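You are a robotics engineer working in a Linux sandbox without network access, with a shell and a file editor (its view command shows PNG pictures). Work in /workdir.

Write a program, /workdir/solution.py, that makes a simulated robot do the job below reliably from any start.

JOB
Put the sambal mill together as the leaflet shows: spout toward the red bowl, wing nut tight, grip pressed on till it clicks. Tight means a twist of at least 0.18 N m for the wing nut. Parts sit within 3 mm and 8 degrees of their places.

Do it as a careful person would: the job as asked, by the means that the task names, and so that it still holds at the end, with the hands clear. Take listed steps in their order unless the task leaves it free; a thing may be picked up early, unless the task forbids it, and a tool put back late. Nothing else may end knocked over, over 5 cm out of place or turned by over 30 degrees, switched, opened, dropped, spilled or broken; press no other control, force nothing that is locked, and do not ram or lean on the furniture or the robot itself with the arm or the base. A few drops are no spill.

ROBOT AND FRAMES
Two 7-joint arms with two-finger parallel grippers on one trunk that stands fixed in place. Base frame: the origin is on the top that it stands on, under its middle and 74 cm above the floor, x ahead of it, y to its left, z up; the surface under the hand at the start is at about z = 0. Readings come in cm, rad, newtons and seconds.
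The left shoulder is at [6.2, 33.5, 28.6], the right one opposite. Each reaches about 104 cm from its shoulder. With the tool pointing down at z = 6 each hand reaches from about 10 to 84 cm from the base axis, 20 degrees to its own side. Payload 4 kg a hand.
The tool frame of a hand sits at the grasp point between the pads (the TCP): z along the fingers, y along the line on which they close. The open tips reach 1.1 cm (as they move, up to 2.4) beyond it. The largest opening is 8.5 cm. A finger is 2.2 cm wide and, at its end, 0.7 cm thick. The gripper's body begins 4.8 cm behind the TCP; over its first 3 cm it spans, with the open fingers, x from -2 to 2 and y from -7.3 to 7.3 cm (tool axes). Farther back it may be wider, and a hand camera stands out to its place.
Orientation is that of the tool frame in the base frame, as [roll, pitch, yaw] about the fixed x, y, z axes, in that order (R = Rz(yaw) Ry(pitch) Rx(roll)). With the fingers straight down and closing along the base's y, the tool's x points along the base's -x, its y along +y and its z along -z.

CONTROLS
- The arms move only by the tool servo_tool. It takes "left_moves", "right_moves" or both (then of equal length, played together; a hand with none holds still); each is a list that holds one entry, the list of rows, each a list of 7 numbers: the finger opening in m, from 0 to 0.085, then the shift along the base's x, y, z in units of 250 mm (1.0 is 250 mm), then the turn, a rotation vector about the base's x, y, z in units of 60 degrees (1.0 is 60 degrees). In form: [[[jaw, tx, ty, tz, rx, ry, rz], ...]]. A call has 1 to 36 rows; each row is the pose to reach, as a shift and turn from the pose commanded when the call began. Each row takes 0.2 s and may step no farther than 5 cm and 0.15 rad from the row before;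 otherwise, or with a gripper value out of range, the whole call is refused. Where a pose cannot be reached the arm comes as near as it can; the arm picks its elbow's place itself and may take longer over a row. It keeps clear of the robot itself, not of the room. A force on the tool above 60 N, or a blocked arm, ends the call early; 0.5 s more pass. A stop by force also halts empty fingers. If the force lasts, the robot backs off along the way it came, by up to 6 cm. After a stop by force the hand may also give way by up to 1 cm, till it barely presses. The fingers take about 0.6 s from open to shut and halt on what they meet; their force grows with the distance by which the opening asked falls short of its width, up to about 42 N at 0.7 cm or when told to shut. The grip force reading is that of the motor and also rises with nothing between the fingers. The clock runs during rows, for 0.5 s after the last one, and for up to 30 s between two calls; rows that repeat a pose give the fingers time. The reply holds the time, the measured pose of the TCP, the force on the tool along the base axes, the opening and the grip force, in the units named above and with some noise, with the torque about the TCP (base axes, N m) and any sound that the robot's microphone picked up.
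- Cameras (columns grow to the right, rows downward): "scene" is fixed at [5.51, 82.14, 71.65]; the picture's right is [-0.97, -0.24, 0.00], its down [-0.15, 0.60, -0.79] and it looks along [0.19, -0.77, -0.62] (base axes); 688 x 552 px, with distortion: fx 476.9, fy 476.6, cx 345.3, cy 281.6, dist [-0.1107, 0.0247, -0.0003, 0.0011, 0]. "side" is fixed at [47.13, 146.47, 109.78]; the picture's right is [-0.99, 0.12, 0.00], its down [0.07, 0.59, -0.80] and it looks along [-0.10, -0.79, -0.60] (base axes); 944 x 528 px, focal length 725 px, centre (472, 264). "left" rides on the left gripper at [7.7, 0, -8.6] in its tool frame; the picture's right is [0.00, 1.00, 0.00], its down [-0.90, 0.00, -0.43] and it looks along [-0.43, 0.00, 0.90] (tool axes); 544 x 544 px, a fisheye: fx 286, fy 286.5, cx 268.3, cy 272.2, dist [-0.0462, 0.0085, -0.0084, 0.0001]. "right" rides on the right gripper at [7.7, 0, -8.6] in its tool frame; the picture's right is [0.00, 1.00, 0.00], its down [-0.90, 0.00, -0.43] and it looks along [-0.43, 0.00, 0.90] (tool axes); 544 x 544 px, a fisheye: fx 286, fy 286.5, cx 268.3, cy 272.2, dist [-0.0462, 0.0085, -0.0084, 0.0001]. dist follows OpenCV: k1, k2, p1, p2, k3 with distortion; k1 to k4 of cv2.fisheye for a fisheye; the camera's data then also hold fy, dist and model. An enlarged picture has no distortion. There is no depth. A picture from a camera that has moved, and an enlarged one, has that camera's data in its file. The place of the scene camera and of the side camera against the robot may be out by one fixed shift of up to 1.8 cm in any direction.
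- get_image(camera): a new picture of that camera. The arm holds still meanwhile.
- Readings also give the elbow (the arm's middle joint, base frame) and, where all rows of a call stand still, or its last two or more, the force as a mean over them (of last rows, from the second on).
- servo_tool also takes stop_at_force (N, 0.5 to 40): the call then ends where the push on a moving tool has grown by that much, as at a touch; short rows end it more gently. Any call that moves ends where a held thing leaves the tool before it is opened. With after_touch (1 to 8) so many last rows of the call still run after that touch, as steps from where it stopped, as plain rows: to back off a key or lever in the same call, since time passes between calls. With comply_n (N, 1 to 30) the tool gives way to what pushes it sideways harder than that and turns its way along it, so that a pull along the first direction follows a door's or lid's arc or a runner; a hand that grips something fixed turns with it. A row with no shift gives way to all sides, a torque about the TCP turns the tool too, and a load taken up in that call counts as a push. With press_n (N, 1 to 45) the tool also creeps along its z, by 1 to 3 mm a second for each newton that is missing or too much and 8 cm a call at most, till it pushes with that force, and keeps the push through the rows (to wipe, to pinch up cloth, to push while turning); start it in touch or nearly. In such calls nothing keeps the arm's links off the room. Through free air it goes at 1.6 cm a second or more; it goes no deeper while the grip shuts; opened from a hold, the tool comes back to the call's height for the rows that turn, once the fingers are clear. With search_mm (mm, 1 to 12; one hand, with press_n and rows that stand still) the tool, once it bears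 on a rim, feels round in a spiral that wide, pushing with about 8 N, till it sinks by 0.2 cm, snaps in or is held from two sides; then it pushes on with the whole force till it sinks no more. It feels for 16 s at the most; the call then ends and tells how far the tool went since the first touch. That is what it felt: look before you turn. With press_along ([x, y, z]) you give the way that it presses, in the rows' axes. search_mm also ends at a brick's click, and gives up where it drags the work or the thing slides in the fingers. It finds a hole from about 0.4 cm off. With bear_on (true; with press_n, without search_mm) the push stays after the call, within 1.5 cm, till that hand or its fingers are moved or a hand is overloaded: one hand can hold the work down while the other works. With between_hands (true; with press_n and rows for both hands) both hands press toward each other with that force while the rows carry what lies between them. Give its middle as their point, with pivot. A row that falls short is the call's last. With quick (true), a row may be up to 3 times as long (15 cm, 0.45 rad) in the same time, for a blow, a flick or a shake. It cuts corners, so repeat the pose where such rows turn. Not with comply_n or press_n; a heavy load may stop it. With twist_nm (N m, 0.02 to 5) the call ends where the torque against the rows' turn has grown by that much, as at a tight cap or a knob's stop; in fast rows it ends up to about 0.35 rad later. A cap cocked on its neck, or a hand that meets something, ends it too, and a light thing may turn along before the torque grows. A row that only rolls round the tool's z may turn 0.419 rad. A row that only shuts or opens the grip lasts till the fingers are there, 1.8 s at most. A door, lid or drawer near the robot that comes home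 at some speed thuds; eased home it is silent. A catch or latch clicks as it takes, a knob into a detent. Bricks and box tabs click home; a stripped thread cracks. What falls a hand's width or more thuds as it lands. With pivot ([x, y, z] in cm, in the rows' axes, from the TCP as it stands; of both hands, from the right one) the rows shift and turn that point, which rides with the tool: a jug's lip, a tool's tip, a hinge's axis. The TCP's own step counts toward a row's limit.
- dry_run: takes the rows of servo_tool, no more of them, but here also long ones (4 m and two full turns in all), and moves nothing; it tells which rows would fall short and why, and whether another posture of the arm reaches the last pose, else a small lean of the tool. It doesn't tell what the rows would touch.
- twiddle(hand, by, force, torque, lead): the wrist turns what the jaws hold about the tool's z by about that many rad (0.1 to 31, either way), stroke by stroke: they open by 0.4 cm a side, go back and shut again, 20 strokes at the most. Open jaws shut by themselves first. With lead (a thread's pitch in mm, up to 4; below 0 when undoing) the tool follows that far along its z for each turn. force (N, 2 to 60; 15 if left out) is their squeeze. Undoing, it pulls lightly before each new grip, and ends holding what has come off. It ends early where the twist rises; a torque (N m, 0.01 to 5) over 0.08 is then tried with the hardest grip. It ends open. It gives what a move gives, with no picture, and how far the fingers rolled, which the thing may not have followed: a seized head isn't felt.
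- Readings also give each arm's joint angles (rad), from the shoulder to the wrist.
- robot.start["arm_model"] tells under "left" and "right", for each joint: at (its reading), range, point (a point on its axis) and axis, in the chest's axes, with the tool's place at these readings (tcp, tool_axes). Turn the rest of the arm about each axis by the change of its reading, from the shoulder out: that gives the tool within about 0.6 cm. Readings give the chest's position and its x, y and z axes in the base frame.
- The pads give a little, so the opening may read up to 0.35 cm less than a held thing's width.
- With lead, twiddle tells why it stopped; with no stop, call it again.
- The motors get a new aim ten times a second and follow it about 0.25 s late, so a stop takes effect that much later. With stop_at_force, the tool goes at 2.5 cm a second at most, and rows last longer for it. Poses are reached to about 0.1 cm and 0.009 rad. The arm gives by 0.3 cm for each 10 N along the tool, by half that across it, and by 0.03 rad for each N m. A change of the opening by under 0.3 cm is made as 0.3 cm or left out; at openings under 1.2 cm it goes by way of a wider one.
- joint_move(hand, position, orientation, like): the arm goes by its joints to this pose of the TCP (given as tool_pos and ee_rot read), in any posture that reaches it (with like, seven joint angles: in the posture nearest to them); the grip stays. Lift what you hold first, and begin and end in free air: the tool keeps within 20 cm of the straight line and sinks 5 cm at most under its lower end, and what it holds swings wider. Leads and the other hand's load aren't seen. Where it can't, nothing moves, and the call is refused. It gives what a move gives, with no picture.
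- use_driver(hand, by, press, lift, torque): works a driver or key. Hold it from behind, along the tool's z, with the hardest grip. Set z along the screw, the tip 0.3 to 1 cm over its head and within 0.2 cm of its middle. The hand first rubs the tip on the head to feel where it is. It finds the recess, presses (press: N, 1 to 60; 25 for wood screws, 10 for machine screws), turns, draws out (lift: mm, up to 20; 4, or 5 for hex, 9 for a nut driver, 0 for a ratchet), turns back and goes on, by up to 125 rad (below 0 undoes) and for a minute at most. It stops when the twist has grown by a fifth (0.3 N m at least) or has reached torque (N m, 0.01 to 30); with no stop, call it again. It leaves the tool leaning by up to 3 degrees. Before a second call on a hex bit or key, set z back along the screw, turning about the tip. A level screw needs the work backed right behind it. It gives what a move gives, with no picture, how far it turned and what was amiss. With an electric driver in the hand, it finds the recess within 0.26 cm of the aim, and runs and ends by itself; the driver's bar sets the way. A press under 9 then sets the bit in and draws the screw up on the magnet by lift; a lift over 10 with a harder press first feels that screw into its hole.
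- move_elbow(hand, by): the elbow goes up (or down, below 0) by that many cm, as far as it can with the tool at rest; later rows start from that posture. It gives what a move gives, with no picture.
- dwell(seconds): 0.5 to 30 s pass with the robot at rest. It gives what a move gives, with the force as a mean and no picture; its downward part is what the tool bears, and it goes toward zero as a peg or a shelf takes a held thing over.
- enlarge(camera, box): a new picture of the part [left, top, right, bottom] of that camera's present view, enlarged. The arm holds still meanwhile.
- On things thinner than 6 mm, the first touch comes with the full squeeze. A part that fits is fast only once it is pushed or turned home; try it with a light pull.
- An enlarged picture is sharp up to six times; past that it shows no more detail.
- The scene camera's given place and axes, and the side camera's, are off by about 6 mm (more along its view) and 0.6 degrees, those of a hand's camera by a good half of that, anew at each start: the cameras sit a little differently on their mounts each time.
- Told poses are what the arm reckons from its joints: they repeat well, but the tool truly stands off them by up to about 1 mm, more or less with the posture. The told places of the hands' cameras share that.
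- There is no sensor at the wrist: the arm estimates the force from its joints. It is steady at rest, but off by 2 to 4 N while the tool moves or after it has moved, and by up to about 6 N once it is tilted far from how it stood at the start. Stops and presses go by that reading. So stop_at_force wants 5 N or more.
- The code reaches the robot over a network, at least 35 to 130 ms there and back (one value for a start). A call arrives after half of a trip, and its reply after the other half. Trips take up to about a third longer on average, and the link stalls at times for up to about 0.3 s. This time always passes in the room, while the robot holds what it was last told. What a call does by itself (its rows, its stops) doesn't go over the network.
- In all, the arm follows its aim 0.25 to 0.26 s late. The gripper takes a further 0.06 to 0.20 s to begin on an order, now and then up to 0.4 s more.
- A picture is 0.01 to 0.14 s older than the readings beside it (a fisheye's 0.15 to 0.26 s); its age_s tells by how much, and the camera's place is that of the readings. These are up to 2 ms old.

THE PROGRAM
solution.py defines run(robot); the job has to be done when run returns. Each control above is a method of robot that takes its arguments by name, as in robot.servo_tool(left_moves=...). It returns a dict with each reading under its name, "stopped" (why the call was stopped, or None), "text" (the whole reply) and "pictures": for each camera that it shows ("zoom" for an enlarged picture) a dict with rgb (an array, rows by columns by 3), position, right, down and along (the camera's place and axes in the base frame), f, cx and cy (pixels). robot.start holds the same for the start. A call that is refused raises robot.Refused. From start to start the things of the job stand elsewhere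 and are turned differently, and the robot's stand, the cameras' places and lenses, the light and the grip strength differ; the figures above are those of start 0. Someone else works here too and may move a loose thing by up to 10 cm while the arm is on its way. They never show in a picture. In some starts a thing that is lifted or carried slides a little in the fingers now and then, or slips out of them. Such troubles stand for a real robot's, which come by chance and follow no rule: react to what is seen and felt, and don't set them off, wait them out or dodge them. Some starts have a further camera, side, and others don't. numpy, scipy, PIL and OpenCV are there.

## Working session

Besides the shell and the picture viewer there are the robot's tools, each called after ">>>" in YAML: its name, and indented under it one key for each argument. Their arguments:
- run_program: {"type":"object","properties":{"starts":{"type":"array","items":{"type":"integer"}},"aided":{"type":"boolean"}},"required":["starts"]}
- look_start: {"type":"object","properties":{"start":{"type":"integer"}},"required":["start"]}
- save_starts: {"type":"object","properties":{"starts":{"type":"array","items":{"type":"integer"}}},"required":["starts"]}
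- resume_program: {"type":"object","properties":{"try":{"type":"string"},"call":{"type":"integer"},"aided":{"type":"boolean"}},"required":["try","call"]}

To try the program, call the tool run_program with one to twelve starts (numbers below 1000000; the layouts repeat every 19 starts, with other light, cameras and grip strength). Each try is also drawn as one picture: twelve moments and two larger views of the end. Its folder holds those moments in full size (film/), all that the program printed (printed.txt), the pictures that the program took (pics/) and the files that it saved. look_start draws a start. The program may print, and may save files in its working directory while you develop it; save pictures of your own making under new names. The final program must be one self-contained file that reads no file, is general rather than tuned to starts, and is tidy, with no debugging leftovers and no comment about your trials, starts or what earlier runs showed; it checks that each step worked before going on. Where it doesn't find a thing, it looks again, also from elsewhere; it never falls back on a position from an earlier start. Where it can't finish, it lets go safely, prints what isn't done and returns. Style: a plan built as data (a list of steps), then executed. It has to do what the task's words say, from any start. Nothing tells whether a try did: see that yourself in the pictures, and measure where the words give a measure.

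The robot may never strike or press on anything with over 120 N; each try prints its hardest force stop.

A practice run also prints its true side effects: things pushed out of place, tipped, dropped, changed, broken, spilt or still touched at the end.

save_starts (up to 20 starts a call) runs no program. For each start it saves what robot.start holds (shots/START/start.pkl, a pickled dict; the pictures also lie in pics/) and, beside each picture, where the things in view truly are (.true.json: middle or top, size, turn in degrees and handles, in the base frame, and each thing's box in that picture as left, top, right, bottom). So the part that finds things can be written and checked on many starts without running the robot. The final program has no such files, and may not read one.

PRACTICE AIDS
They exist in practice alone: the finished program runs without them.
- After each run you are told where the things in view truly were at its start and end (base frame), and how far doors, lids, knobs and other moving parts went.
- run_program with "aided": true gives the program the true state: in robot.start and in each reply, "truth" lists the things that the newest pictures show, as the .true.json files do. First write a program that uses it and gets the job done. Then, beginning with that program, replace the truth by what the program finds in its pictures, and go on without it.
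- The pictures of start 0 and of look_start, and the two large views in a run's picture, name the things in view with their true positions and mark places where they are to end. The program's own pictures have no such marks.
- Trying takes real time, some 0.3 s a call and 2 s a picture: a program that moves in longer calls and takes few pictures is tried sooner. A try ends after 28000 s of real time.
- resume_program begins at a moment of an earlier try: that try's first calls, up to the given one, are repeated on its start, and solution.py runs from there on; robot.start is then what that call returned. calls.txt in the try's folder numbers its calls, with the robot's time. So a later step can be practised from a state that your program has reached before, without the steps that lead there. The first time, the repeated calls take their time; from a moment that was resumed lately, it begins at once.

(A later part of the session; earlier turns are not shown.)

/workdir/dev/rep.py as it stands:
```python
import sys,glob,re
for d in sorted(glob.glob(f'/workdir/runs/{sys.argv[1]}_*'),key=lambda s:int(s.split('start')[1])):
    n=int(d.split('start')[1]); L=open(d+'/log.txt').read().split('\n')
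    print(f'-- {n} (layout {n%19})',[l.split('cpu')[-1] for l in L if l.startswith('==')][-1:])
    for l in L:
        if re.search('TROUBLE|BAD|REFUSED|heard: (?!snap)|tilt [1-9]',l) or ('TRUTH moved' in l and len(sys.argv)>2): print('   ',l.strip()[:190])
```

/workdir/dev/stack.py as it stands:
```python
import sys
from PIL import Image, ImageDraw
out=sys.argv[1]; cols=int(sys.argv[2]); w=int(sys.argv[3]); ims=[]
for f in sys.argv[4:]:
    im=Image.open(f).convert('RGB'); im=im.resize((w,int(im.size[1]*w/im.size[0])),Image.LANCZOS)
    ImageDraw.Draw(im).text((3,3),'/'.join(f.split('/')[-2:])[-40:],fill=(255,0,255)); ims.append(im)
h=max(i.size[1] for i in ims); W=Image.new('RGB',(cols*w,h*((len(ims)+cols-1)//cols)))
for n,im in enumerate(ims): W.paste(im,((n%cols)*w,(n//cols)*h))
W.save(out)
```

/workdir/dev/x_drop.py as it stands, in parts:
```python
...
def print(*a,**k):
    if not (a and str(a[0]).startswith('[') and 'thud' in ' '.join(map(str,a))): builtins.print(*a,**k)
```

>>> run_program:
  starts: [1,3,24,28,51,53,54,55,56,57,59,61]
  aided: true

```text
start 1: the program ran to its end; ended at 1459 s after 645 calls; force stops 0; side effects: mill nut on the floor; picture: runs/026_start1/film.png
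truly, at the start (base frame, cm): spouted pan middle [38.4, 44.5, 1.2], turned -75.0 degrees; lower burr middle [21.5, 46.3, 1.5], turned 98.0 degrees; brass spacer middle [20.4, -2.6, 1.9], turned -90.0 degrees; upper burr middle [17.3, -30.0, 4.7], turned 86.0 degrees; hopper middle [34.4, -19.6, 2.9], turned 39.0 degrees; crank middle [10.9, -4.7, 1.5], turned -63.0 degrees; nylon washer middle [20.5, -8.2, 2.1], turned -90.0 degrees; wing nut middle [9.8, 41.2, 1.0], turned -63.0 degrees; crank grip middle [21.1, 57.8, 2.9], turned 84.0 degrees; leaflet middle [61.6, 15.1, 13.3], turned -87.0 degrees
truly, at the end (base frame, cm): spouted pan middle [29.0, 15.0, 6.7], turned -90.0 degrees; lower burr middle [29.0, 13.0, 7.4], turned -36.0 degrees; brass spacer middle [29.0, 13.0, 8.9], turned -136.0 degrees; upper burr middle [29.0, 12.9, 13.9], turned 151.0 degrees; hopper middle [29.1, 13.0, 13.7], turned 89.0 degrees; crank middle [29.1, 7.9, 18.2], turned -89.0 degrees; nylon washer middle [29.0, 13.0, 19.1], turned 158.0 degrees; wing nut middle [-13.9, 65.1, -73.1], turned -61.0 degrees; crank grip middle [21.1, 57.8, 2.9], turned 84.0 degrees; sealed chilli tub middle [45.0, -37.0, 4.0], turned -90.0 degrees; sealed shallot tub middle [45.0, 63.0, 4.0], turned -90.0 degrees
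[369] heard: thud
wing nut started on the thread: the left arm was stopped: stopped (left hand): the held thing left the tool; the commanded pose is now the measured one
[370] heard: thud, thud
wing nut started on the thread: the wing nut is nowhere to be seen
wing nut started on the thread: neither hand can get at the wing nut
wing nut started on the thread: neither hand can get at the wing nut
wing nut started on the thread: neither hand can get at the wing nut
wing nut started on the thread: neither hand can get at the wing nut
wing nut started on the thread: neither hand can get at the wing nut
Not done: wing nut started on the thread; wing nut tight; grip on the crank's pin; grip pressed home

start 3: the program ran to its end; ended at 1053 s after 513 calls; force stops 0; side effects: none; picture: runs/026_start3/film.png
truly, at the start (base frame, cm): spouted pan middle [26.7, 25.4, 1.2], turned 157.0 degrees; lower burr middle [29.0, 9.5, 1.5], turned -7.0 degrees; brass spacer middle [3.2, -10.7, 1.9], turned -79.0 degrees; upper burr middle [-5.5, -25.7, 4.7], turned 102.0 degrees; hopper middle [24.9, -22.4, 2.9], turned 25.0 degrees; crank middle [37.3, -37.4, 1.5], turned 50.0 degrees; nylon washer middle [4.2, -16.2, 2.1], turned -79.0 degrees; wing nut middle [9.8, 9.2, 1.0], turned -68.0 degrees; crank grip middle [5.0, 22.9, 2.9], turned 14.0 degrees; leaflet middle [50.7, -7.4, 13.3], turned -87.0 degrees; sambal bowl middle [19.0, 9.5, 2.1], turned 180.0 degrees
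truly, at the end (base frame, cm): spouted pan middle [19.0, 0.0, 6.7], turned -90.0 degrees; lower burr middle [19.0, -2.0, 7.4], turned -150.0 degrees; brass spacer middle [19.0, -2.0, 8.9], turned 176.0 degrees; upper burr middle [19.0, -2.1, 13.9], turned 148.0 degrees; hopper middle [19.0, -2.0, 13.7], turned 23.0 degrees; crank middle [18.8, -7.0, 18.5], turned -93.0 degrees; nylon washer middle [19.1, -2.0, 19.0], turned 169.0 degrees; wing nut middle [19.0, -2.0, 20.5], turned -116.0 degrees; crank grip middle [18.5, -12.0, 20.9], turned 13.0 degrees; sealed shallot tub middle [35.0, 48.0, 4.0], turned -90.0 degrees; sealed chilli tub middle [35.0, -52.0, 4.0], turned -90.0 degrees
The wing nut bears a twist of 0.26 N m.
[504] heard: snap
The mill is assembled.

start 24: the program did not end by itself; ended at 99 s after 49 calls; force stops 0; side effects: none; picture: runs/026_start24/film.png
truly, at the start (base frame, cm): spouted pan middle [25.5, 24.0, 1.2], turned -78.0 degrees; lower burr middle [9.4, 4.7, 1.5], turned -87.0 degrees; brass spacer middle [12.2, -17.1, 1.9], turned -101.0 degrees; upper burr middle [-0.5, -13.9, 4.7], turned -154.0 degrees; hopper middle [30.4, -29.6, 2.9], turned 23.0 degrees; crank middle [30.8, -16.1, 1.5], turned 167.0 degrees; nylon washer middle [11.1, -22.6, 2.1], turned -101.0 degrees; wing nut middle [11.3, 12.5, 1.0], turned -27.0 degrees; crank grip middle [12.7, 25.8, 2.9], turned 4.0 degrees; sambal bowl middle [24.0, 9.5, 2.1], turned 180.0 degrees; leaflet middle [55.1, -14.0, 13.3], turned -94.0 degrees
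truly, at the end (base frame, cm): spouted pan middle [25.5, 24.0, 1.2], turned -78.0 degrees; lower burr middle [9.4, 4.7, 1.5], turned -87.0 degrees; brass spacer middle [12.2, -17.1, 1.9], turned -101.0 degrees; upper burr middle [-0.5, -13.9, 4.7], turned -154.0 degrees; hopper middle [30.4, -29.6, 2.9], turned 23.0 degrees; crank middle [30.8, -16.1, 1.5], turned 167.0 degrees; nylon washer middle [11.1, -22.6, 2.1], turned -101.0 degrees; wing nut middle [11.3, 12.5, 1.0], turned -27.0 degrees; crank grip middle [12.7, 25.8, 2.9], turned 4.0 degrees; sealed chilli tub middle [40.0, -52.0, 4.0], turned -90.0 degrees; sealed shallot tub middle [40.0, 48.0, 4.0], turned -90.0 degrees; sambal bowl middle [24.0, 9.5, 2.1], turned 180.0 degrees

start 28: the program ran to its end; ended at 1574 s after 649 calls; force stops 0; side effects: none; picture: runs/026_start28/film.png
truly, at the start (base frame, cm): spouted pan middle [35.6, 50.3, 1.2], turned -26.0 degrees; lower burr middle [32.8, 26.1, 1.5], turned 16.0 degrees; brass spacer middle [10.6, 11.4, 1.9], turned -100.0 degrees; upper burr middle [28.5, 35.0, 4.7], turned 172.0 degrees; hopper middle [21.7, 3.6, 2.9], turned -62.0 degrees; crank middle [-3.3, 17.8, 1.5], turned -112.0 degrees; nylon washer middle [9.6, 5.9, 2.1], turned -100.0 degrees; wing nut middle [17.9, 54.1, 1.0], turned 105.0 degrees; crank grip middle [5.5, 68.5, 2.9], turned 19.0 degrees; leaflet middle [48.2, 18.6, 13.3], turned -90.0 degrees
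truly, at the end (base frame, cm): spouted pan middle [19.0, 24.9, 6.7], turned -90.0 degrees; lower burr middle [19.0, 23.0, 7.4], turned 30.0 degrees; brass spacer middle [19.0, 23.0, 8.9], turned 81.0 degrees; upper burr middle [19.1, 23.0, 13.9], turned 119.0 degrees; hopper middle [19.1, 22.9, 13.7], turned 104.0 degrees; crank middle [21.4, 18.5, 18.3], turned -62.0 degrees; nylon washer middle [19.0, 23.0, 19.1], turned 172.0 degrees; wing nut middle [26.2, 5.3, 0.9], turned 42.0 degrees; crank grip middle [5.5, 68.5, 2.9], turned 19.0 degrees; sealed chilli tub middle [35.0, -27.0, 4.0], turned -90.0 degrees
pan on the boss, spout toward the bowl: the spouted pan is not properly in the fingers
pan on the boss, spout toward the bowl: the spouted pan is no longer where it was
hopper on the upper burr: the hopper is not properly in the fingers
wing nut started on the thread: the left arm was stopped: stopped (left hand): the held thing left the tool; the commanded pose is now the measured one
[539] heard: thud
wing nut started on the thread: the left arm was stopped: stopped (left hand): the held thing left the tool; the commanded pose is now the measured one
wing nut started on the thread: neither hand can get at the wing nut
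wing nut started on the thread: neither hand can get at the wing nut
wing nut started on the thread: neither hand can get at the wing nut
wing nut started on the thread: neither hand can get at the wing nut
wing nut started on the thread: neither hand can get at the wing nut
Not done: wing nut started on the thread; wing nut tight; grip on the crank's pin; grip pressed home

start 51: the program ran to its end; ended at 1191 s after 555 calls; force stops 0; side effects: none; picture: runs/026_start51/film.png
truly, at the start (base frame, cm): spouted pan middle [35.0, 32.8, 1.2], turned 117.0 degrees; lower burr middle [6.3, 16.0, 1.5], turned -166.0 degrees; brass spacer middle [14.9, -14.3, 1.9], turned -55.0 degrees; upper burr middle [29.9, -25.6, 4.7], turned -63.0 degrees; hopper middle [43.7, -27.0, 2.9], turned -6.0 degrees; crank middle [38.0, -9.8, 1.5], turned 19.0 degrees; nylon washer middle [18.1, -18.9, 2.1], turned -55.0 degrees; wing nut middle [23.1, 41.5, 1.0], turned -161.0 degrees; crank grip middle [10.9, 8.3, 2.9], turned 117.0 degrees; sambal bowl middle [29.0, 14.5, 2.1], turned 180.0 degrees; leaflet middle [60.7, 4.6, 13.3], turned -89.0 degrees; sealed chilli tub middle [45.0, -47.0, 4.0], turned -90.0 degrees
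truly, at the end (base frame, cm): spouted pan middle [29.0, 5.0, 6.7], turned -91.0 degrees; lower burr middle [29.0, 3.0, 7.4], turned 149.0 degrees; brass spacer middle [29.0, 3.0, 8.9], turned 178.0 degrees; upper burr middle [29.0, 2.9, 13.9], turned 29.0 degrees; hopper middle [29.0, 3.0, 13.7], turned 9.0 degrees; crank middle [28.9, -2.0, 18.5], turned -92.0 degrees; nylon washer middle [29.1, 3.0, 19.0], turned 170.0 degrees; wing nut middle [29.0, 3.0, 20.5], turned 130.0 degrees; crank grip middle [28.7, -7.0, 20.9], turned 25.0 degrees; sealed chilli tub middle [45.0, -47.0, 4.0], turned -90.0 degrees; sealed shallot tub middle [45.0, 53.0, 4.0], turned -90.0 degrees
crank on the upper burr's hexagon: the crank is no longer where it was
The wing nut bears a twist of 0.26 N m.
[542] heard: snap
The mill is assembled.

start 53: the program ran to its end; ended at 1309 s after 622 calls; force stops 0; side effects: none; picture: runs/026_start53/film.png
truly, at the start (base frame, cm): spouted pan middle [20.5, 23.5, 1.2], turned -75.0 degrees; lower burr middle [12.3, 9.0, 1.5], turned -6.0 degrees; brass spacer middle [11.5, -13.2, 1.9], turned -119.0 degrees; upper burr middle [27.5, -14.3, 4.7], turned -85.0 degrees; hopper middle [23.0, -28.4, 2.9], turned -21.0 degrees; crank middle [21.9, -45.5, 1.5], turned 158.0 degrees; nylon washer middle [8.8, -18.1, 2.1], turned -119.0 degrees; wing nut middle [24.8, 38.4, 1.0], turned -144.0 degrees; crank grip middle [8.6, -1.9, 2.9], turned -115.0 degrees; leaflet middle [53.9, 9.6, 13.3], turned -93.0 degrees; sealed chilli tub middle [40.0, -52.0, 4.0], turned -90.0 degrees; sambal bowl middle [24.0, 9.5, 2.1], turned 180.0 degrees
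truly, at the end (base frame, cm): spouted pan middle [24.0, 0.0, 6.7], turned -90.0 degrees; lower burr middle [24.0, -2.0, 7.4], turned -94.0 degrees; brass spacer middle [24.0, -2.0, 8.9], turned -90.0 degrees; upper burr middle [24.1, -2.0, 13.9], turned 29.0 degrees; hopper middle [24.0, -2.1, 13.7], turned -18.0 degrees; crank middle [24.0, -7.0, 18.5], turned -91.0 degrees; nylon washer middle [24.0, -1.9, 19.0], turned -77.0 degrees; wing nut middle [24.0, -2.0, 20.5], turned -115.0 degrees; crank grip middle [23.9, -12.0, 20.9], turned -54.0 degrees; sealed shallot tub middle [40.0, 48.0, 4.0], turned -90.0 degrees; sealed chilli tub middle [40.0, -52.0, 4.0], turned -90.0 degrees
nylon washer on the crank: the left arm was stopped: stopped (left hand): the held thing left the tool; the commanded pose is now the measured one
nylon washer on the crank: the nylon washer is not properly in the fingers
The wing nut bears a twist of 0.34 N m.
grip on the crank's pin: the crank grip is no longer where it was
[612] heard: snap
The mill is assembled.

start 54: the program ran to its end; ended at 1653 s after 789 calls; force stops 0; side effects: chilli tub was pushed out of place; picture: runs/026_start54/film.png
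truly, at the start (base frame, cm): spouted pan middle [34.2, 19.7, 1.2], turned 179.0 degrees; lower burr middle [3.7, -12.2, 1.5], turned -110.0 degrees; brass spacer middle [16.3, -18.5, 1.9], turned -87.0 degrees; upper burr middle [27.3, -28.1, 4.7], turned -89.0 degrees; hopper middle [23.5, -41.7, 2.9], turned 44.0 degrees; crank middle [5.8, -44.3, 1.5], turned -26.0 degrees; nylon washer middle [16.6, -24.1, 2.1], turned -87.0 degrees; wing nut middle [12.5, 20.5, 1.0], turned -180.0 degrees; crank grip middle [10.4, 15.1, 2.9], turned -81.0 degrees; sealed chilli tub middle [35.0, -57.0, 4.0], turned -90.0 degrees; leaflet middle [47.1, -15.6, 13.3], turned -103.0 degrees
truly, at the end (base frame, cm): spouted pan middle [19.0, -5.1, 6.7], turned -90.0 degrees; lower burr middle [19.0, -7.0, 7.4], turned -26.0 degrees; brass spacer middle [19.0, -7.0, 8.9], turned -16.0 degrees; upper burr middle [19.0, -7.0, 13.9], turned -32.0 degrees; hopper middle [19.0, -7.0, 13.7], turned 177.0 degrees; crank middle [18.7, -12.0, 18.5], turned -94.0 degrees; nylon washer middle [19.0, -6.9, 19.0], turned -174.0 degrees; wing nut middle [19.0, -7.0, 20.5], turned -125.0 degrees; crank grip middle [18.4, -17.0, 20.9], turned 36.0 degrees; sealed shallot tub middle [35.0, 43.0, 4.0], turned -90.0 degrees; sealed chilli tub middle [38.2, -46.7, 4.0], turned -118.0 degrees
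brass spacer in the lower burr: the brass spacer is not properly in the fingers
brass spacer in the lower burr: the brass spacer is not properly in the fingers
brass spacer in the lower burr: the brass spacer is not properly in the fingers
upper burr on the spacer: the upper burr is no longer where it was
hopper on the upper burr: the right hand did not get to its place (stopped in row 3 (right hand): the force on the tool changed by as much as was asked; the commanded pose now lies on the row's line, as far along as the tool got)
hopper on the upper burr: the right hand did not get to its place (stopped in row 3 (right hand): the force on the tool changed by as much as was asked; the commanded pose now lies on the row's line, as far along as the tool got)
crank on the upper burr's hexagon: the crank is no longer where it was
The wing nut bears a twist of 0.39 N m.
[779] heard: snap
The mill is assembled.

start 55: the program ran to its end; ended at 1251 s after 584 calls; force stops 0; side effects: none; picture: runs/026_start55/film.png
truly, at the start (base frame, cm): spouted pan middle [35.0, 29.1, 1.2], turned -176.0 degrees; lower burr middle [21.8, 34.2, 1.5], turned 22.0 degrees; brass spacer middle [24.3, -20.1, 1.9], turned -108.0 degrees; upper burr middle [38.2, 9.0, 4.7], turned -163.0 degrees; hopper middle [44.1, -30.7, 2.9], turned -112.0 degrees; crank middle [10.8, -4.2, 1.5], turned 70.0 degrees; nylon washer middle [22.6, -25.4, 2.1], turned -108.0 degrees; wing nut middle [12.7, 39.7, 1.0], turned -70.0 degrees; crank grip middle [10.0, 12.0, 2.9], turned -169.0 degrees; leaflet middle [56.6, 6.2, 13.3], turned -90.0 degrees
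truly, at the end (base frame, cm): spouted pan middle [24.0, -0.1, 6.7], turned -91.0 degrees; lower burr middle [24.0, -2.0, 7.4], turned -84.0 degrees; brass spacer middle [24.0, -2.0, 8.9], turned -158.0 degrees; upper burr middle [24.0, -2.0, 13.9], turned -152.0 degrees; hopper middle [24.0, -2.1, 13.7], turned -81.0 degrees; crank middle [23.8, -7.0, 18.5], turned -93.0 degrees; nylon washer middle [24.0, -1.9, 19.0], turned -144.0 degrees; wing nut middle [24.0, -2.0, 20.5], turned -128.0 degrees; crank grip middle [23.5, -12.0, 20.9], turned 98.0 degrees; sealed shallot tub middle [40.0, 48.0, 4.0], turned -90.0 degrees; sealed chilli tub middle [40.0, -52.0, 4.0], turned -90.0 degrees
hopper on the upper burr: the hopper is no longer where it was
The wing nut bears a twist of 0.48 N m.
[574] heard: snap
The mill is assembled.

start 56: the program ran to its end; ended at 1237 s after 569 calls; force stops 0; side effects: none; picture: runs/026_start56/film.png
truly, at the start (base frame, cm): spouted pan middle [30.6, 47.7, 1.2], turned -5.0 degrees; lower burr middle [40.6, 33.3, 1.5], turned -104.0 degrees; brass spacer middle [24.3, 10.8, 1.9], turned -90.0 degrees; upper burr middle [32.0, 8.8, 4.7], turned 163.0 degrees; hopper middle [23.7, -22.4, 2.9], turned 15.0 degrees; crank middle [16.1, -1.0, 1.5], turned -101.0 degrees; nylon washer middle [24.2, 5.2, 2.1], turned -90.0 degrees; wing nut middle [16.9, 56.0, 1.0], turned -49.0 degrees; crank grip middle [42.7, 60.7, 2.9], turned -66.0 degrees; leaflet middle [60.5, 24.7, 13.3], turned -86.0 degrees; peg board middle [24.3, 8.0, 1.0], turned -90.0 degrees; sealed chilli tub middle [45.0, -27.0, 4.0], turned -90.0 degrees
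truly, at the end (base frame, cm): spouted pan middle [29.0, 24.9, 6.7], turned -91.0 degrees; lower burr middle [29.0, 23.0, 7.4], turned -90.0 degrees; brass spacer middle [29.0, 23.0, 8.9], turned -40.0 degrees; upper burr middle [29.0, 23.0, 13.9], turned 143.0 degrees; hopper middle [29.1, 23.0, 13.7], turned 7.0 degrees; crank middle [28.3, 18.1, 18.5], turned -99.0 degrees; nylon washer middle [29.1, 23.0, 19.0], turned 174.0 degrees; wing nut middle [29.0, 23.0, 20.5], turned -142.0 degrees; crank grip middle [27.5, 13.1, 20.9], turned -163.0 degrees; sealed chilli tub middle [45.0, -27.0, 4.0], turned -90.0 degrees; sambal bowl middle [29.0, 34.5, 2.1], turned 180.0 degrees
crank on the upper burr's hexagon: the left hand did not get to its place (stopped in row 5 (left hand): the force on the tool changed by as much as was asked; the commanded pose now lies on the row's line, as far along as the tool got)
The wing nut bears a twist of 0.49 N m.
[558] heard: snap
The mill is assembled.

start 57: the program ran to its end; ended at 1140 s after 554 calls; force stops 0; side effects: none; picture: runs/026_start57/film.png
truly, at the start (base frame, cm): spouted pan middle [28.0, 28.4, 1.2], turned -167.0 degrees; lower burr middle [42.3, 17.4, 1.5], turned 106.0 degrees; brass spacer middle [18.4, -2.9, 1.9], turned -57.0 degrees; upper burr middle [34.2, -18.8, 4.7], turned 162.0 degrees; hopper middle [21.0, -29.3, 2.9], turned -156.0 degrees; crank middle [41.8, -24.9, 1.5], turned 89.0 degrees; nylon washer middle [21.5, -7.6, 2.1], turned -57.0 degrees; wing nut middle [17.8, 45.2, 1.0], turned -128.0 degrees; crank grip middle [16.9, 13.8, 2.9], turned 19.0 degrees; sambal bowl middle [29.0, 14.5, 2.1], turned 180.0 degrees; peg board middle [19.9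, -5.2, 1.0], turned -57.0 degrees; leaflet middle [59.7, 3.7, 13.3], turned -97.0 degrees
truly, at the end (base frame, cm): spouted pan middle [29.0, 4.9, 6.7], turned -90.0 degrees; lower burr middle [29.0, 3.0, 7.4], turned -90.0 degrees; brass spacer middle [29.0, 3.0, 8.9], turned -44.0 degrees; upper burr middle [29.0, 3.0, 13.9], turned -158.0 degrees; hopper middle [29.0, 2.8, 13.7], turned -160.0 degrees; crank middle [28.2, -1.9, 18.5], turned -99.0 degrees; nylon washer middle [29.1, 3.0, 19.0], turned -139.0 degrees; wing nut middle [29.0, 3.0, 20.5], turned 105.0 degrees; crank grip middle [27.4, -6.9, 20.9], turned -79.0 degrees; sealed chilli tub middle [45.0, -47.0, 4.0], turned -90.0 degrees; sealed shallot tub middle [45.0, 53.0, 4.0], turned -90.0 degrees
The wing nut bears a twist of 0.42 N m.
[545] heard: snap
The mill is assembled.

start 59: the program ran to its end; ended at 1181 s after 539 calls; force stops 0; side effects: none; picture: runs/026_start59/film.png
truly, at the start (base frame, cm): spouted pan middle [43.2, 16.2, 1.2], turned -91.0 degrees; lower burr middle [34.8, 39.7, 1.5], turned -105.0 degrees; brass spacer middle [25.7, -13.8, 1.9], turned -104.0 degrees; upper burr middle [11.3, -24.7, 4.7], turned 89.0 degrees; hopper middle [43.0, -21.7, 2.9], turned 170.0 degrees; crank middle [11.2, 8.6, 1.5], turned -100.0 degrees; nylon washer middle [24.4, -19.2, 2.1], turned -104.0 degrees; wing nut middle [23.3, 25.7, 1.0], turned -118.0 degrees; crank grip middle [19.6, 40.4, 2.9], turned 141.0 degrees; peg board middle [25.1, -16.5, 1.0], turned -104.0 degrees; leaflet middle [60.6, 0.4, 13.3], turned -91.0 degrees; sambal bowl middle [29.0, 14.5, 2.1], turned 180.0 degrees
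truly, at the end (base frame, cm): spouted pan middle [29.0, 4.9, 6.7], turned -90.0 degrees; lower burr middle [29.0, 3.0, 7.4], turned 150.0 degrees; brass spacer middle [29.0, 3.0, 8.9], turned -121.0 degrees; upper burr middle [29.0, 3.0, 13.9], turned -91.0 degrees; hopper middle [29.1, 3.0, 13.7], turned 151.0 degrees; crank middle [28.8, -2.0, 18.5], turned -93.0 degrees; nylon washer middle [29.0, 3.0, 19.0], turned -125.0 degrees; wing nut middle [29.0, 3.0, 20.5], turned -106.0 degrees; crank grip middle [28.6, -7.0, 20.9], turned 47.0 degrees; sealed chilli tub middle [45.0, -47.0, 4.0], turned -90.0 degrees; sealed shallot tub middle [45.0, 53.0, 4.0], turned -90.0 degrees
[225] heard: thud
hopper on the upper burr: the left arm was stopped: stopped (left hand): the held thing left the tool; the commanded pose is now the measured one
[284] heard: thud
crank on the upper burr's hexagon: the crank is not properly in the fingers
The wing nut bears a twist of 0.26 N m.
[529] heard: snap
The mill is assembled.

start 61: the program ran to its end; ended at 1052 s after 489 calls; force stops 0; side effects: none; picture: runs/026_start61/film.png
truly, at the start (base frame, cm): spouted pan middle [37.7, 39.6, 1.2], turned -176.0 degrees; lower burr middle [12.2, 19.7, 1.5], turned -10.0 degrees; brass spacer middle [21.9, -5.7, 1.9], turned -71.0 degrees; upper burr middle [13.3, 8.7, 4.7], turned -158.0 degrees; hopper middle [51.1, -16.8, 2.9], turned -5.0 degrees; crank middle [21.9, -19.8, 1.5], turned -175.0 degrees; nylon washer middle [23.7, -11.0, 2.1], turned -71.0 degrees; wing nut middle [41.7, 28.5, 1.0], turned -133.0 degrees; crank grip middle [11.3, 60.0, 2.9], turned 24.0 degrees; leaflet middle [60.6, 16.7, 13.3], turned -90.0 degrees; peg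 board middle [22.8, -8.4, 1.0], turned -71.0 degrees
truly, at the end (base frame, cm): spouted pan middle [29.1, 15.0, 6.7], turned -90.0 degrees; lower burr middle [29.0, 13.0, 7.4], turned 145.0 degrees; brass spacer middle [29.0, 13.0, 8.9], turned 177.0 degrees; upper burr middle [29.1, 13.0, 13.9], turned -92.0 degrees; hopper middle [29.1, 12.9, 13.7], turned 41.0 degrees; crank middle [28.8, 8.0, 18.5], turned -93.0 degrees; nylon washer middle [29.1, 13.0, 19.0], turned 152.0 degrees; wing nut middle [29.0, 13.0, 20.5], turned 137.0 degrees; crank grip middle [28.5, 3.0, 20.9], turned -68.0 degrees; sealed chilli tub middle [45.0, -37.0, 4.0], turned -90.0 degrees; sealed shallot tub middle [45.0, 63.0, 4.0], turned -90.0 degrees
The wing nut bears a twist of 0.31 N m.
[478] heard: snap
The mill is assembled.
```

```bash
cd /workdir; ls runs/026_start24; tail -5 runs/026_start24/log.txt; tail -5 runs/026_start24/printed.txt; tail -3 runs/026_start24/calls.txt | cut -c1-200; python dev/rep.py 026 | cut -c1-170
```

```text
calls.txt
film
film.png
log.txt
ov034_ident_tub.jpg
ov035_ident_tub.jpg
ov039_ident_bowl.jpg
ov043_ident_spacer.jpg
ov044_ident_crank.jpg
ov048_ident_grip.jpg
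ov049_ident_pan.jpg
pics
printed.txt
solution.py
 IDENT crank [ 31. -16.] 156 | crank82 | crank err 0.15,0 5s
[45 96s] r joint  [ 35.01 -46.61  42.58]  F [ 0.4 -0.7  0.5] Mz -0.14 w 8.52 
[46 98s] l joint  [23.52 33.55 37.35]  F [0.5 0.8 1.6] Mz -0.1 w 8.52 
 IDENT crank grip [12. 27.] 67 | crank100 | crank grip err 0.05,0 0s
 IDENT spouted pan [26. 24.] 530 | spout78 lower24 upper27 hoppe41 | spouted pan err 0.29,0 5s
47 99.0 s dwell
48 99.1 s enlarge
49 99.3 s enlarge
-- 1 (layout 1) [' 264']
    REFUSED the left arm refused: it found no way there; nothing moved
    [369 781s] l joint  [11.21 55.22 17.34] z=14.55 F [-3.2  1.  -0.6] Mz 0.0 w 0.8 stopped (left hand): the held thing left the tool; the commanded pose is now the measu
    TROUBLE the left arm was stopped: stopped (left hand): the held thing left the tool; the commanded pose is now the measured one
    [370 782s] l servo  [11.22 55.21 17.33]  F [-3.2  1.  -0.7] Mz -0.01 w 2.59  heard: thud, thud
    TROUBLE the wing nut is nowhere to be seen
    IDENT wing nut [25. 22.] 14 | wing48 wing68 wing48 wing55 wing70 wing42 | wing nut [25.86 21.29  0.08] tilt 88 ([-13.9, 65.1, -73.1], 90) 15s
    TROUBLE neither hand can get at the wing nut
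    TROUBLE neither hand can get at the wing nut
    TROUBLE neither hand can get at the wing nut
    TROUBLE neither hand can get at the wing nut
    TROUBLE neither hand can get at the wing nut
-- 3 (layout 3) [' 157']
-- 24 (layout 5) [' 0']
-- 28 (layout 9) [' 359']
    TROUBLE the spouted pan is not properly in the fingers
    TROUBLE the spouted pan is no longer where it was
    TROUBLE the hopper is not properly in the fingers
    IDENT hopper [19. -0.] 201 | hoppe21 hoppe83 hoppe16 hoppe75 | hopper [21.12  1.91  2.47] tilt 69 ([19.7, -0.5, 3.6], 68) 6s
    REFUSED the left arm refused: it found no way there; nothing moved
    TROUBLE the left arm was stopped: stopped (left hand): the held thing left the tool; the commanded pose is now the measured one
    IDENT wing nut [30. 53.] 58 | wing30 wing73 wing61 wing49 wing34 | wing nut [29.55 53.79  0.72] tilt 90 ([30.1, 53.2, 0.9], 90) 4s
    REFUSED the left arm refused: it found no way there; nothing moved
    REFUSED the left arm refused: it found no way there; nothing moved
    IDENT wing nut [39. 52.] 26 | wing45 wing83 wing42 wing35 wing69 wing38 | wing nut [38.68 52.1   0.9 ] tilt 90 ([39.7, 51.6, 0.9], 90) 4s
    REFUSED the left arm refused: it found no way there; nothing moved
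    [539 1263s] l joint  [28.73 25.53 24.67] z=21.94 F [0.1 0.2 1.1] Mz -0.03 w 0.72 stopped (left hand): the held thing left the tool; the commanded pose is now the meas
    TROUBLE the left arm was stopped: stopped (left hand): the held thing left the tool; the commanded pose is now the measured one
    IDENT wing nut [36. 27.] 67 | wing30 wing43 wing58 wing35 wing58 | wing nut [36.75 28.39  0.69] tilt 86 ([37.1, 27.3, 0.9], 87) 13s
    IDENT wing nut [24. 38.] 17 | wing35 wing50 wing50 wing30 wing31 | wing nut [23.32 35.34  0.47] tilt 85 ([26.2, 5.3, 0.9], 90) 12s
    TROUBLE neither hand can get at the wing nut
    TROUBLE neither hand can get at the wing nut
    TROUBLE neither hand can get at the wing nut
    TROUBLE neither hand can get at the wing nut
    TROUBLE neither hand can get at the wing nut
-- 51 (layout 13) [' 198']
    TROUBLE the crank is no longer where it was
-- 53 (layout 15) [' 195']
    TROUBLE the left arm was stopped: stopped (left hand): the held thing left the tool; the commanded pose is now the measured one
    IDENT peg board [ 10. -16.] 266 | peg91 peg87 nylon48 nylon80 | peg board err 0.13,0 nylon washer err 0.81,0 BAD 5s
    TROUBLE the nylon washer is not properly in the fingers
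    REFUSED the right arm refused: it found no way there; nothing moved
    TROUBLE the crank grip is no longer where it was
-- 54 (layout 16) [' 249']
    TROUBLE the brass spacer is not properly in the fingers
    IDENT brass spacer [ 21. -15.] 20 | brass62 brass59 brass38 brass35 | brass spacer [ 20.95 -14.46   0.67] tilt 24 ([20.7, -14.4, 0.8], 149) 3s
    TROUBLE the brass spacer is not properly in the fingers
    TROUBLE the brass spacer is not properly in the fingers
    REFUSED the right arm refused: it found no way there; nothing moved
    TROUBLE the upper burr is no longer where it was
    TROUBLE the right hand did not get to its place (stopped in row 3 (right hand): the force on the tool changed by as much as was asked; the commanded pose now lies on 
    TROUBLE the right hand did not get to its place (stopped in row 3 (right hand): the force on the tool changed by as much as was asked; the commanded pose now lies on 
    TROUBLE the crank is no longer where it was
-- 55 (layout 17) [' 191']
    TROUBLE the hopper is no longer where it was
-- 56 (layout 18) [' 444']
    TROUBLE the left hand did not get to its place (stopped in row 5 (left hand): the force on the tool changed by as much as was asked; the commanded pose now lies on th
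-- 57 (layout 0) [' 150']
-- 59 (layout 2) [' 242']
    REFUSED the left arm refused: it found no way there; nothing moved
    [225 487s] l joint  [ 31.28 -13.15  23.48] z=17.45 F [-3.1 -1.4  7.1] Mz -0.31 w 0.0 stopped (left hand): the held thing left the tool; the commanded pose is now the 
    TROUBLE the left arm was stopped: stopped (left hand): the held thing left the tool; the commanded pose is now the measured one
    [284 624s] r servo  [11.46 10.37 11.68] z=9.15 F [ 0.5  0.6 -2.6] Mz 0.01 w 0.6 stopped in row 4 (right hand): the held thing left the tool; the commanded pose is now
    TROUBLE the crank is not properly in the fingers
-- 61 (layout 4) [' 156']
```

```bash
cd /workdir; grep -n "TRUTH moved" runs/026_start54/log.txt | cut -c1-200; grep -n "IDENT" runs/026_start54/log.txt | cut -c1-200
```

```text
292:  TRUTH moved brass spacer [19.0, -6.9, 9.6] -> [19.0, -7.0, 8.9] -15.0
303:  TRUTH moved upper burr [27.3, -28.1, 4.7] -> [25.1, -19.0, 4.7] -89.0
422:  TRUTH moved sealed chilli tub [35.0, -57.0, 4.0] -> [37.3, -47.4, 4.0] -116.0
431:  TRUTH moved sealed chilli tub [37.3, -47.4, 4.0] -> [38.2, -46.7, 4.0] -118.0
695:  TRUTH moved crank grip [18.4, -17.0, 21.7] -> [18.4, -17.0, 21.0] 36.0
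20: IDENT chilli tub [ 35. -57.] 1145 | chill49 | 1s
21: IDENT shallot tub [35. 43.] 1194 | shall81 | shallot tub err 0.11,0 1s
24: IDENT red bowl [19.  5.] 345 | red78 | red bowl err 0.27,0 0s
27: IDENT peg board [ 17. -20.] 209 | peg73 brass80 nylon87 | peg board err 0.24,0 brass spacer err 0.26,0 nylon washer err 0.20,0 1s
30: IDENT crank [  6. -44.] 129 | crank80 | crank err 0.18,0 3s
33: IDENT crank grip [10. 16.] 71 | crank93 | crank grip err 0.14,0 0s
36: IDENT spouted pan [33. 21.] 509 | spout85 lower24 upper24 hoppe46 | spouted pan err 0.18,0 13s
37: IDENT hopper [ 24. -44.] 358 | hoppe89 spout41 lower22 upper21 | hopper err 0.24,0 5s
40: IDENT upper burr [  2. -12.] 153 | upper21 spout18 lower85 hoppe12 | lower burr err 0.22,0 10s
41: IDENT upper burr [ 27. -28.] 123 | upper80 spout22 lower67 hoppe14 | upper burr err 0.26,0 5s
44: IDENT wing nut [ 9. 28.] 24 | wing41 spout6 lower1 upper12 hoppe5 | 3s
45: IDENT wing nut [13. 21.] 53 | wing86 spout9 lower17 upper14 hoppe4 | wing nut err 0.25,1 4s
174: IDENT peg board [ 17. -21.] 204 | peg62 peg64 brass48 brass51 nylon84 | nylon washer err 0.20,0 peg board err 0.21,0 5s
180: IDENT brass spacer [ 21. -15.] 20 | brass62 brass59 brass38 brass35 | brass spacer [ 20.95 -14.46   0.67] tilt 24 ([20.7, -14.4, 0.8], 149) 3s
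227: IDENT peg board [ 16. -20.] 228 | peg92 peg77 brass43 brass44 nylon94 | nylon washer err 0.18,0 peg board err 0.21,0 5s
230: IDENT brass spacer [  3. -16.] 36 | brass93 brass40 brass92 | brass spacer [  2.94 -15.75   0.  ] tilt 0 ([2.8, -15.9, 0.3], 180) 1s
255: IDENT peg board [ 16. -19.] 163 | peg96 peg69 brass43 brass34 nylon92 | nylon washer err 0.40,0 peg board err 0.47,0 5s
259: IDENT brass spacer [  2. -16.] 34 | brass94 brass34 brass93 | brass spacer [  2.9  -16.31   0.  ] tilt 0 ([2.7, -16.4, 0.3], 180) 1s
313: IDENT upper burr [ 25. -19.] 139 | upper72 upper46 hoppe21 upper59 upper27 | upper burr err 0.18,0 20s
441: IDENT crank [ 28. -55.] 160 | crank79 crank59 crank50 crank68 crank34 crank30 | crank err 0.23,0 13s
```

```bash
cat /sys/fs/cgroup/memory.events /sys/fs/cgroup/memory.peak /sys/fs/cgroup/memory.max 2>&1; dmesg 2>/dev/null | tail -5; free -m; cd /workdir; du -sh runs; df -h /workdir | tail -1; sed -n 15,26p runs/026_start54/log.txt | cut -c1-170; ls runs/026_start54 | head -20
```

```text
cat: /sys/fs/cgroup/memory.events: No such file or directory
cat: /sys/fs/cgroup/memory.peak: No such file or directory
cat: /sys/fs/cgroup/memory.max: No such file or directory
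               total        used        free      shared  buff/cache   available
Mem:            3984         372        3505          13         343        3611
Swap:              0           0           0
4.0G	runs
/dev/vda        252G  5.7G   76G   7% /
    fit calibrate mill base [0.02 0.01 0.  ] [ 0.  0. -0.] sup 0.74 [-0.01  0.15 -0.71]
    fit calibrate mill base [ 0. -0.  0.] [ 0.  0. -0.] sup 0.75 [ 0.    0.01 -0.  ]
    fit calibrate mill base [-0.  0.  0.] [ 0.  0. -0.] sup 0.75 [-0.    0.01 -0.  ]
[31 58s] l joint  [34.96 46.56 42.56]  F [ 2.8 -1.3  0.9] Mz 0.05 w 8.51 
[32 61s] r joint  [ 35.05 -34.05  39.91]  F [-0.5  0.1  1. ] Mz -0.14 w 8.51 
 IDENT chilli tub [ 35. -57.] 1145 | chill49 | 1s
 IDENT shallot tub [35. 43.] 1194 | shall81 | shallot tub err 0.11,0 1s
[36 70s] r joint  [ 34.99 -46.51  42.54]  F [ 0.  -1.6 -2.1] Mz -0.02 w 8.51 
[37 74s] l joint  [27.   18.92 26.78]  F [1.9 0.3 1.2] Mz 0.09 w 8.51 
 IDENT red bowl [19.  5.] 345 | red78 | red bowl err 0.27,0 0s
[40 81s] l joint  [34.95 46.57 42.61]  F [2.2 0.3 0.7] Mz 0.07 w 8.51 
[41 84s] r joint  [ 28.52 -27.12  37.35]  F [-0.9 -2.3 -0.8] Mz -0.03 w 8.51 
calls.txt
film
film.png
log.txt
ov034_ident_tub.jpg
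ov035_ident_tub.jpg
ov039_ident_bowl.jpg
ov043_ident_washer.jpg
ov047_ident_crank.jpg
ov051_ident_grip.jpg
ov055_ident_pan.jpg
ov056_ident_hopper.jpg
ov060_ident_burr.jpg
ov061_ident_burr.jpg
ov065_ident_nut.jpg
ov066_ident_nut.jpg
ov130_fitted_pan.jpg
ov133_fitted_pan.jpg
ov139_fitted_pan.jpg
ov143_inspect_pan.jpg
```

```bash
cd /workdir; python dev/stack.py /tmp/a.png 3 480 runs/026_start54/ov034_ident_tub.jpg runs/026_start54/ov035_ident_tub.jpg runs/026_start24/ov049_ident_pan.jpg; ls runs/026_start24/pics | tail -4; python -c "
from PIL import Image;import glob
for f in sorted(glob.glob('runs/026_start24/pics/*.png'))[-3:]: print(f,Image.open(f).size)"
```

```text
061_zoom.json
061_zoom.png
062_zoom.json
062_zoom.png
runs/026_start24/pics/056_zoom.png (544, 544)
runs/026_start24/pics/061_zoom.png (544, 544)
runs/026_start24/pics/062_zoom.png (544, 544)
```

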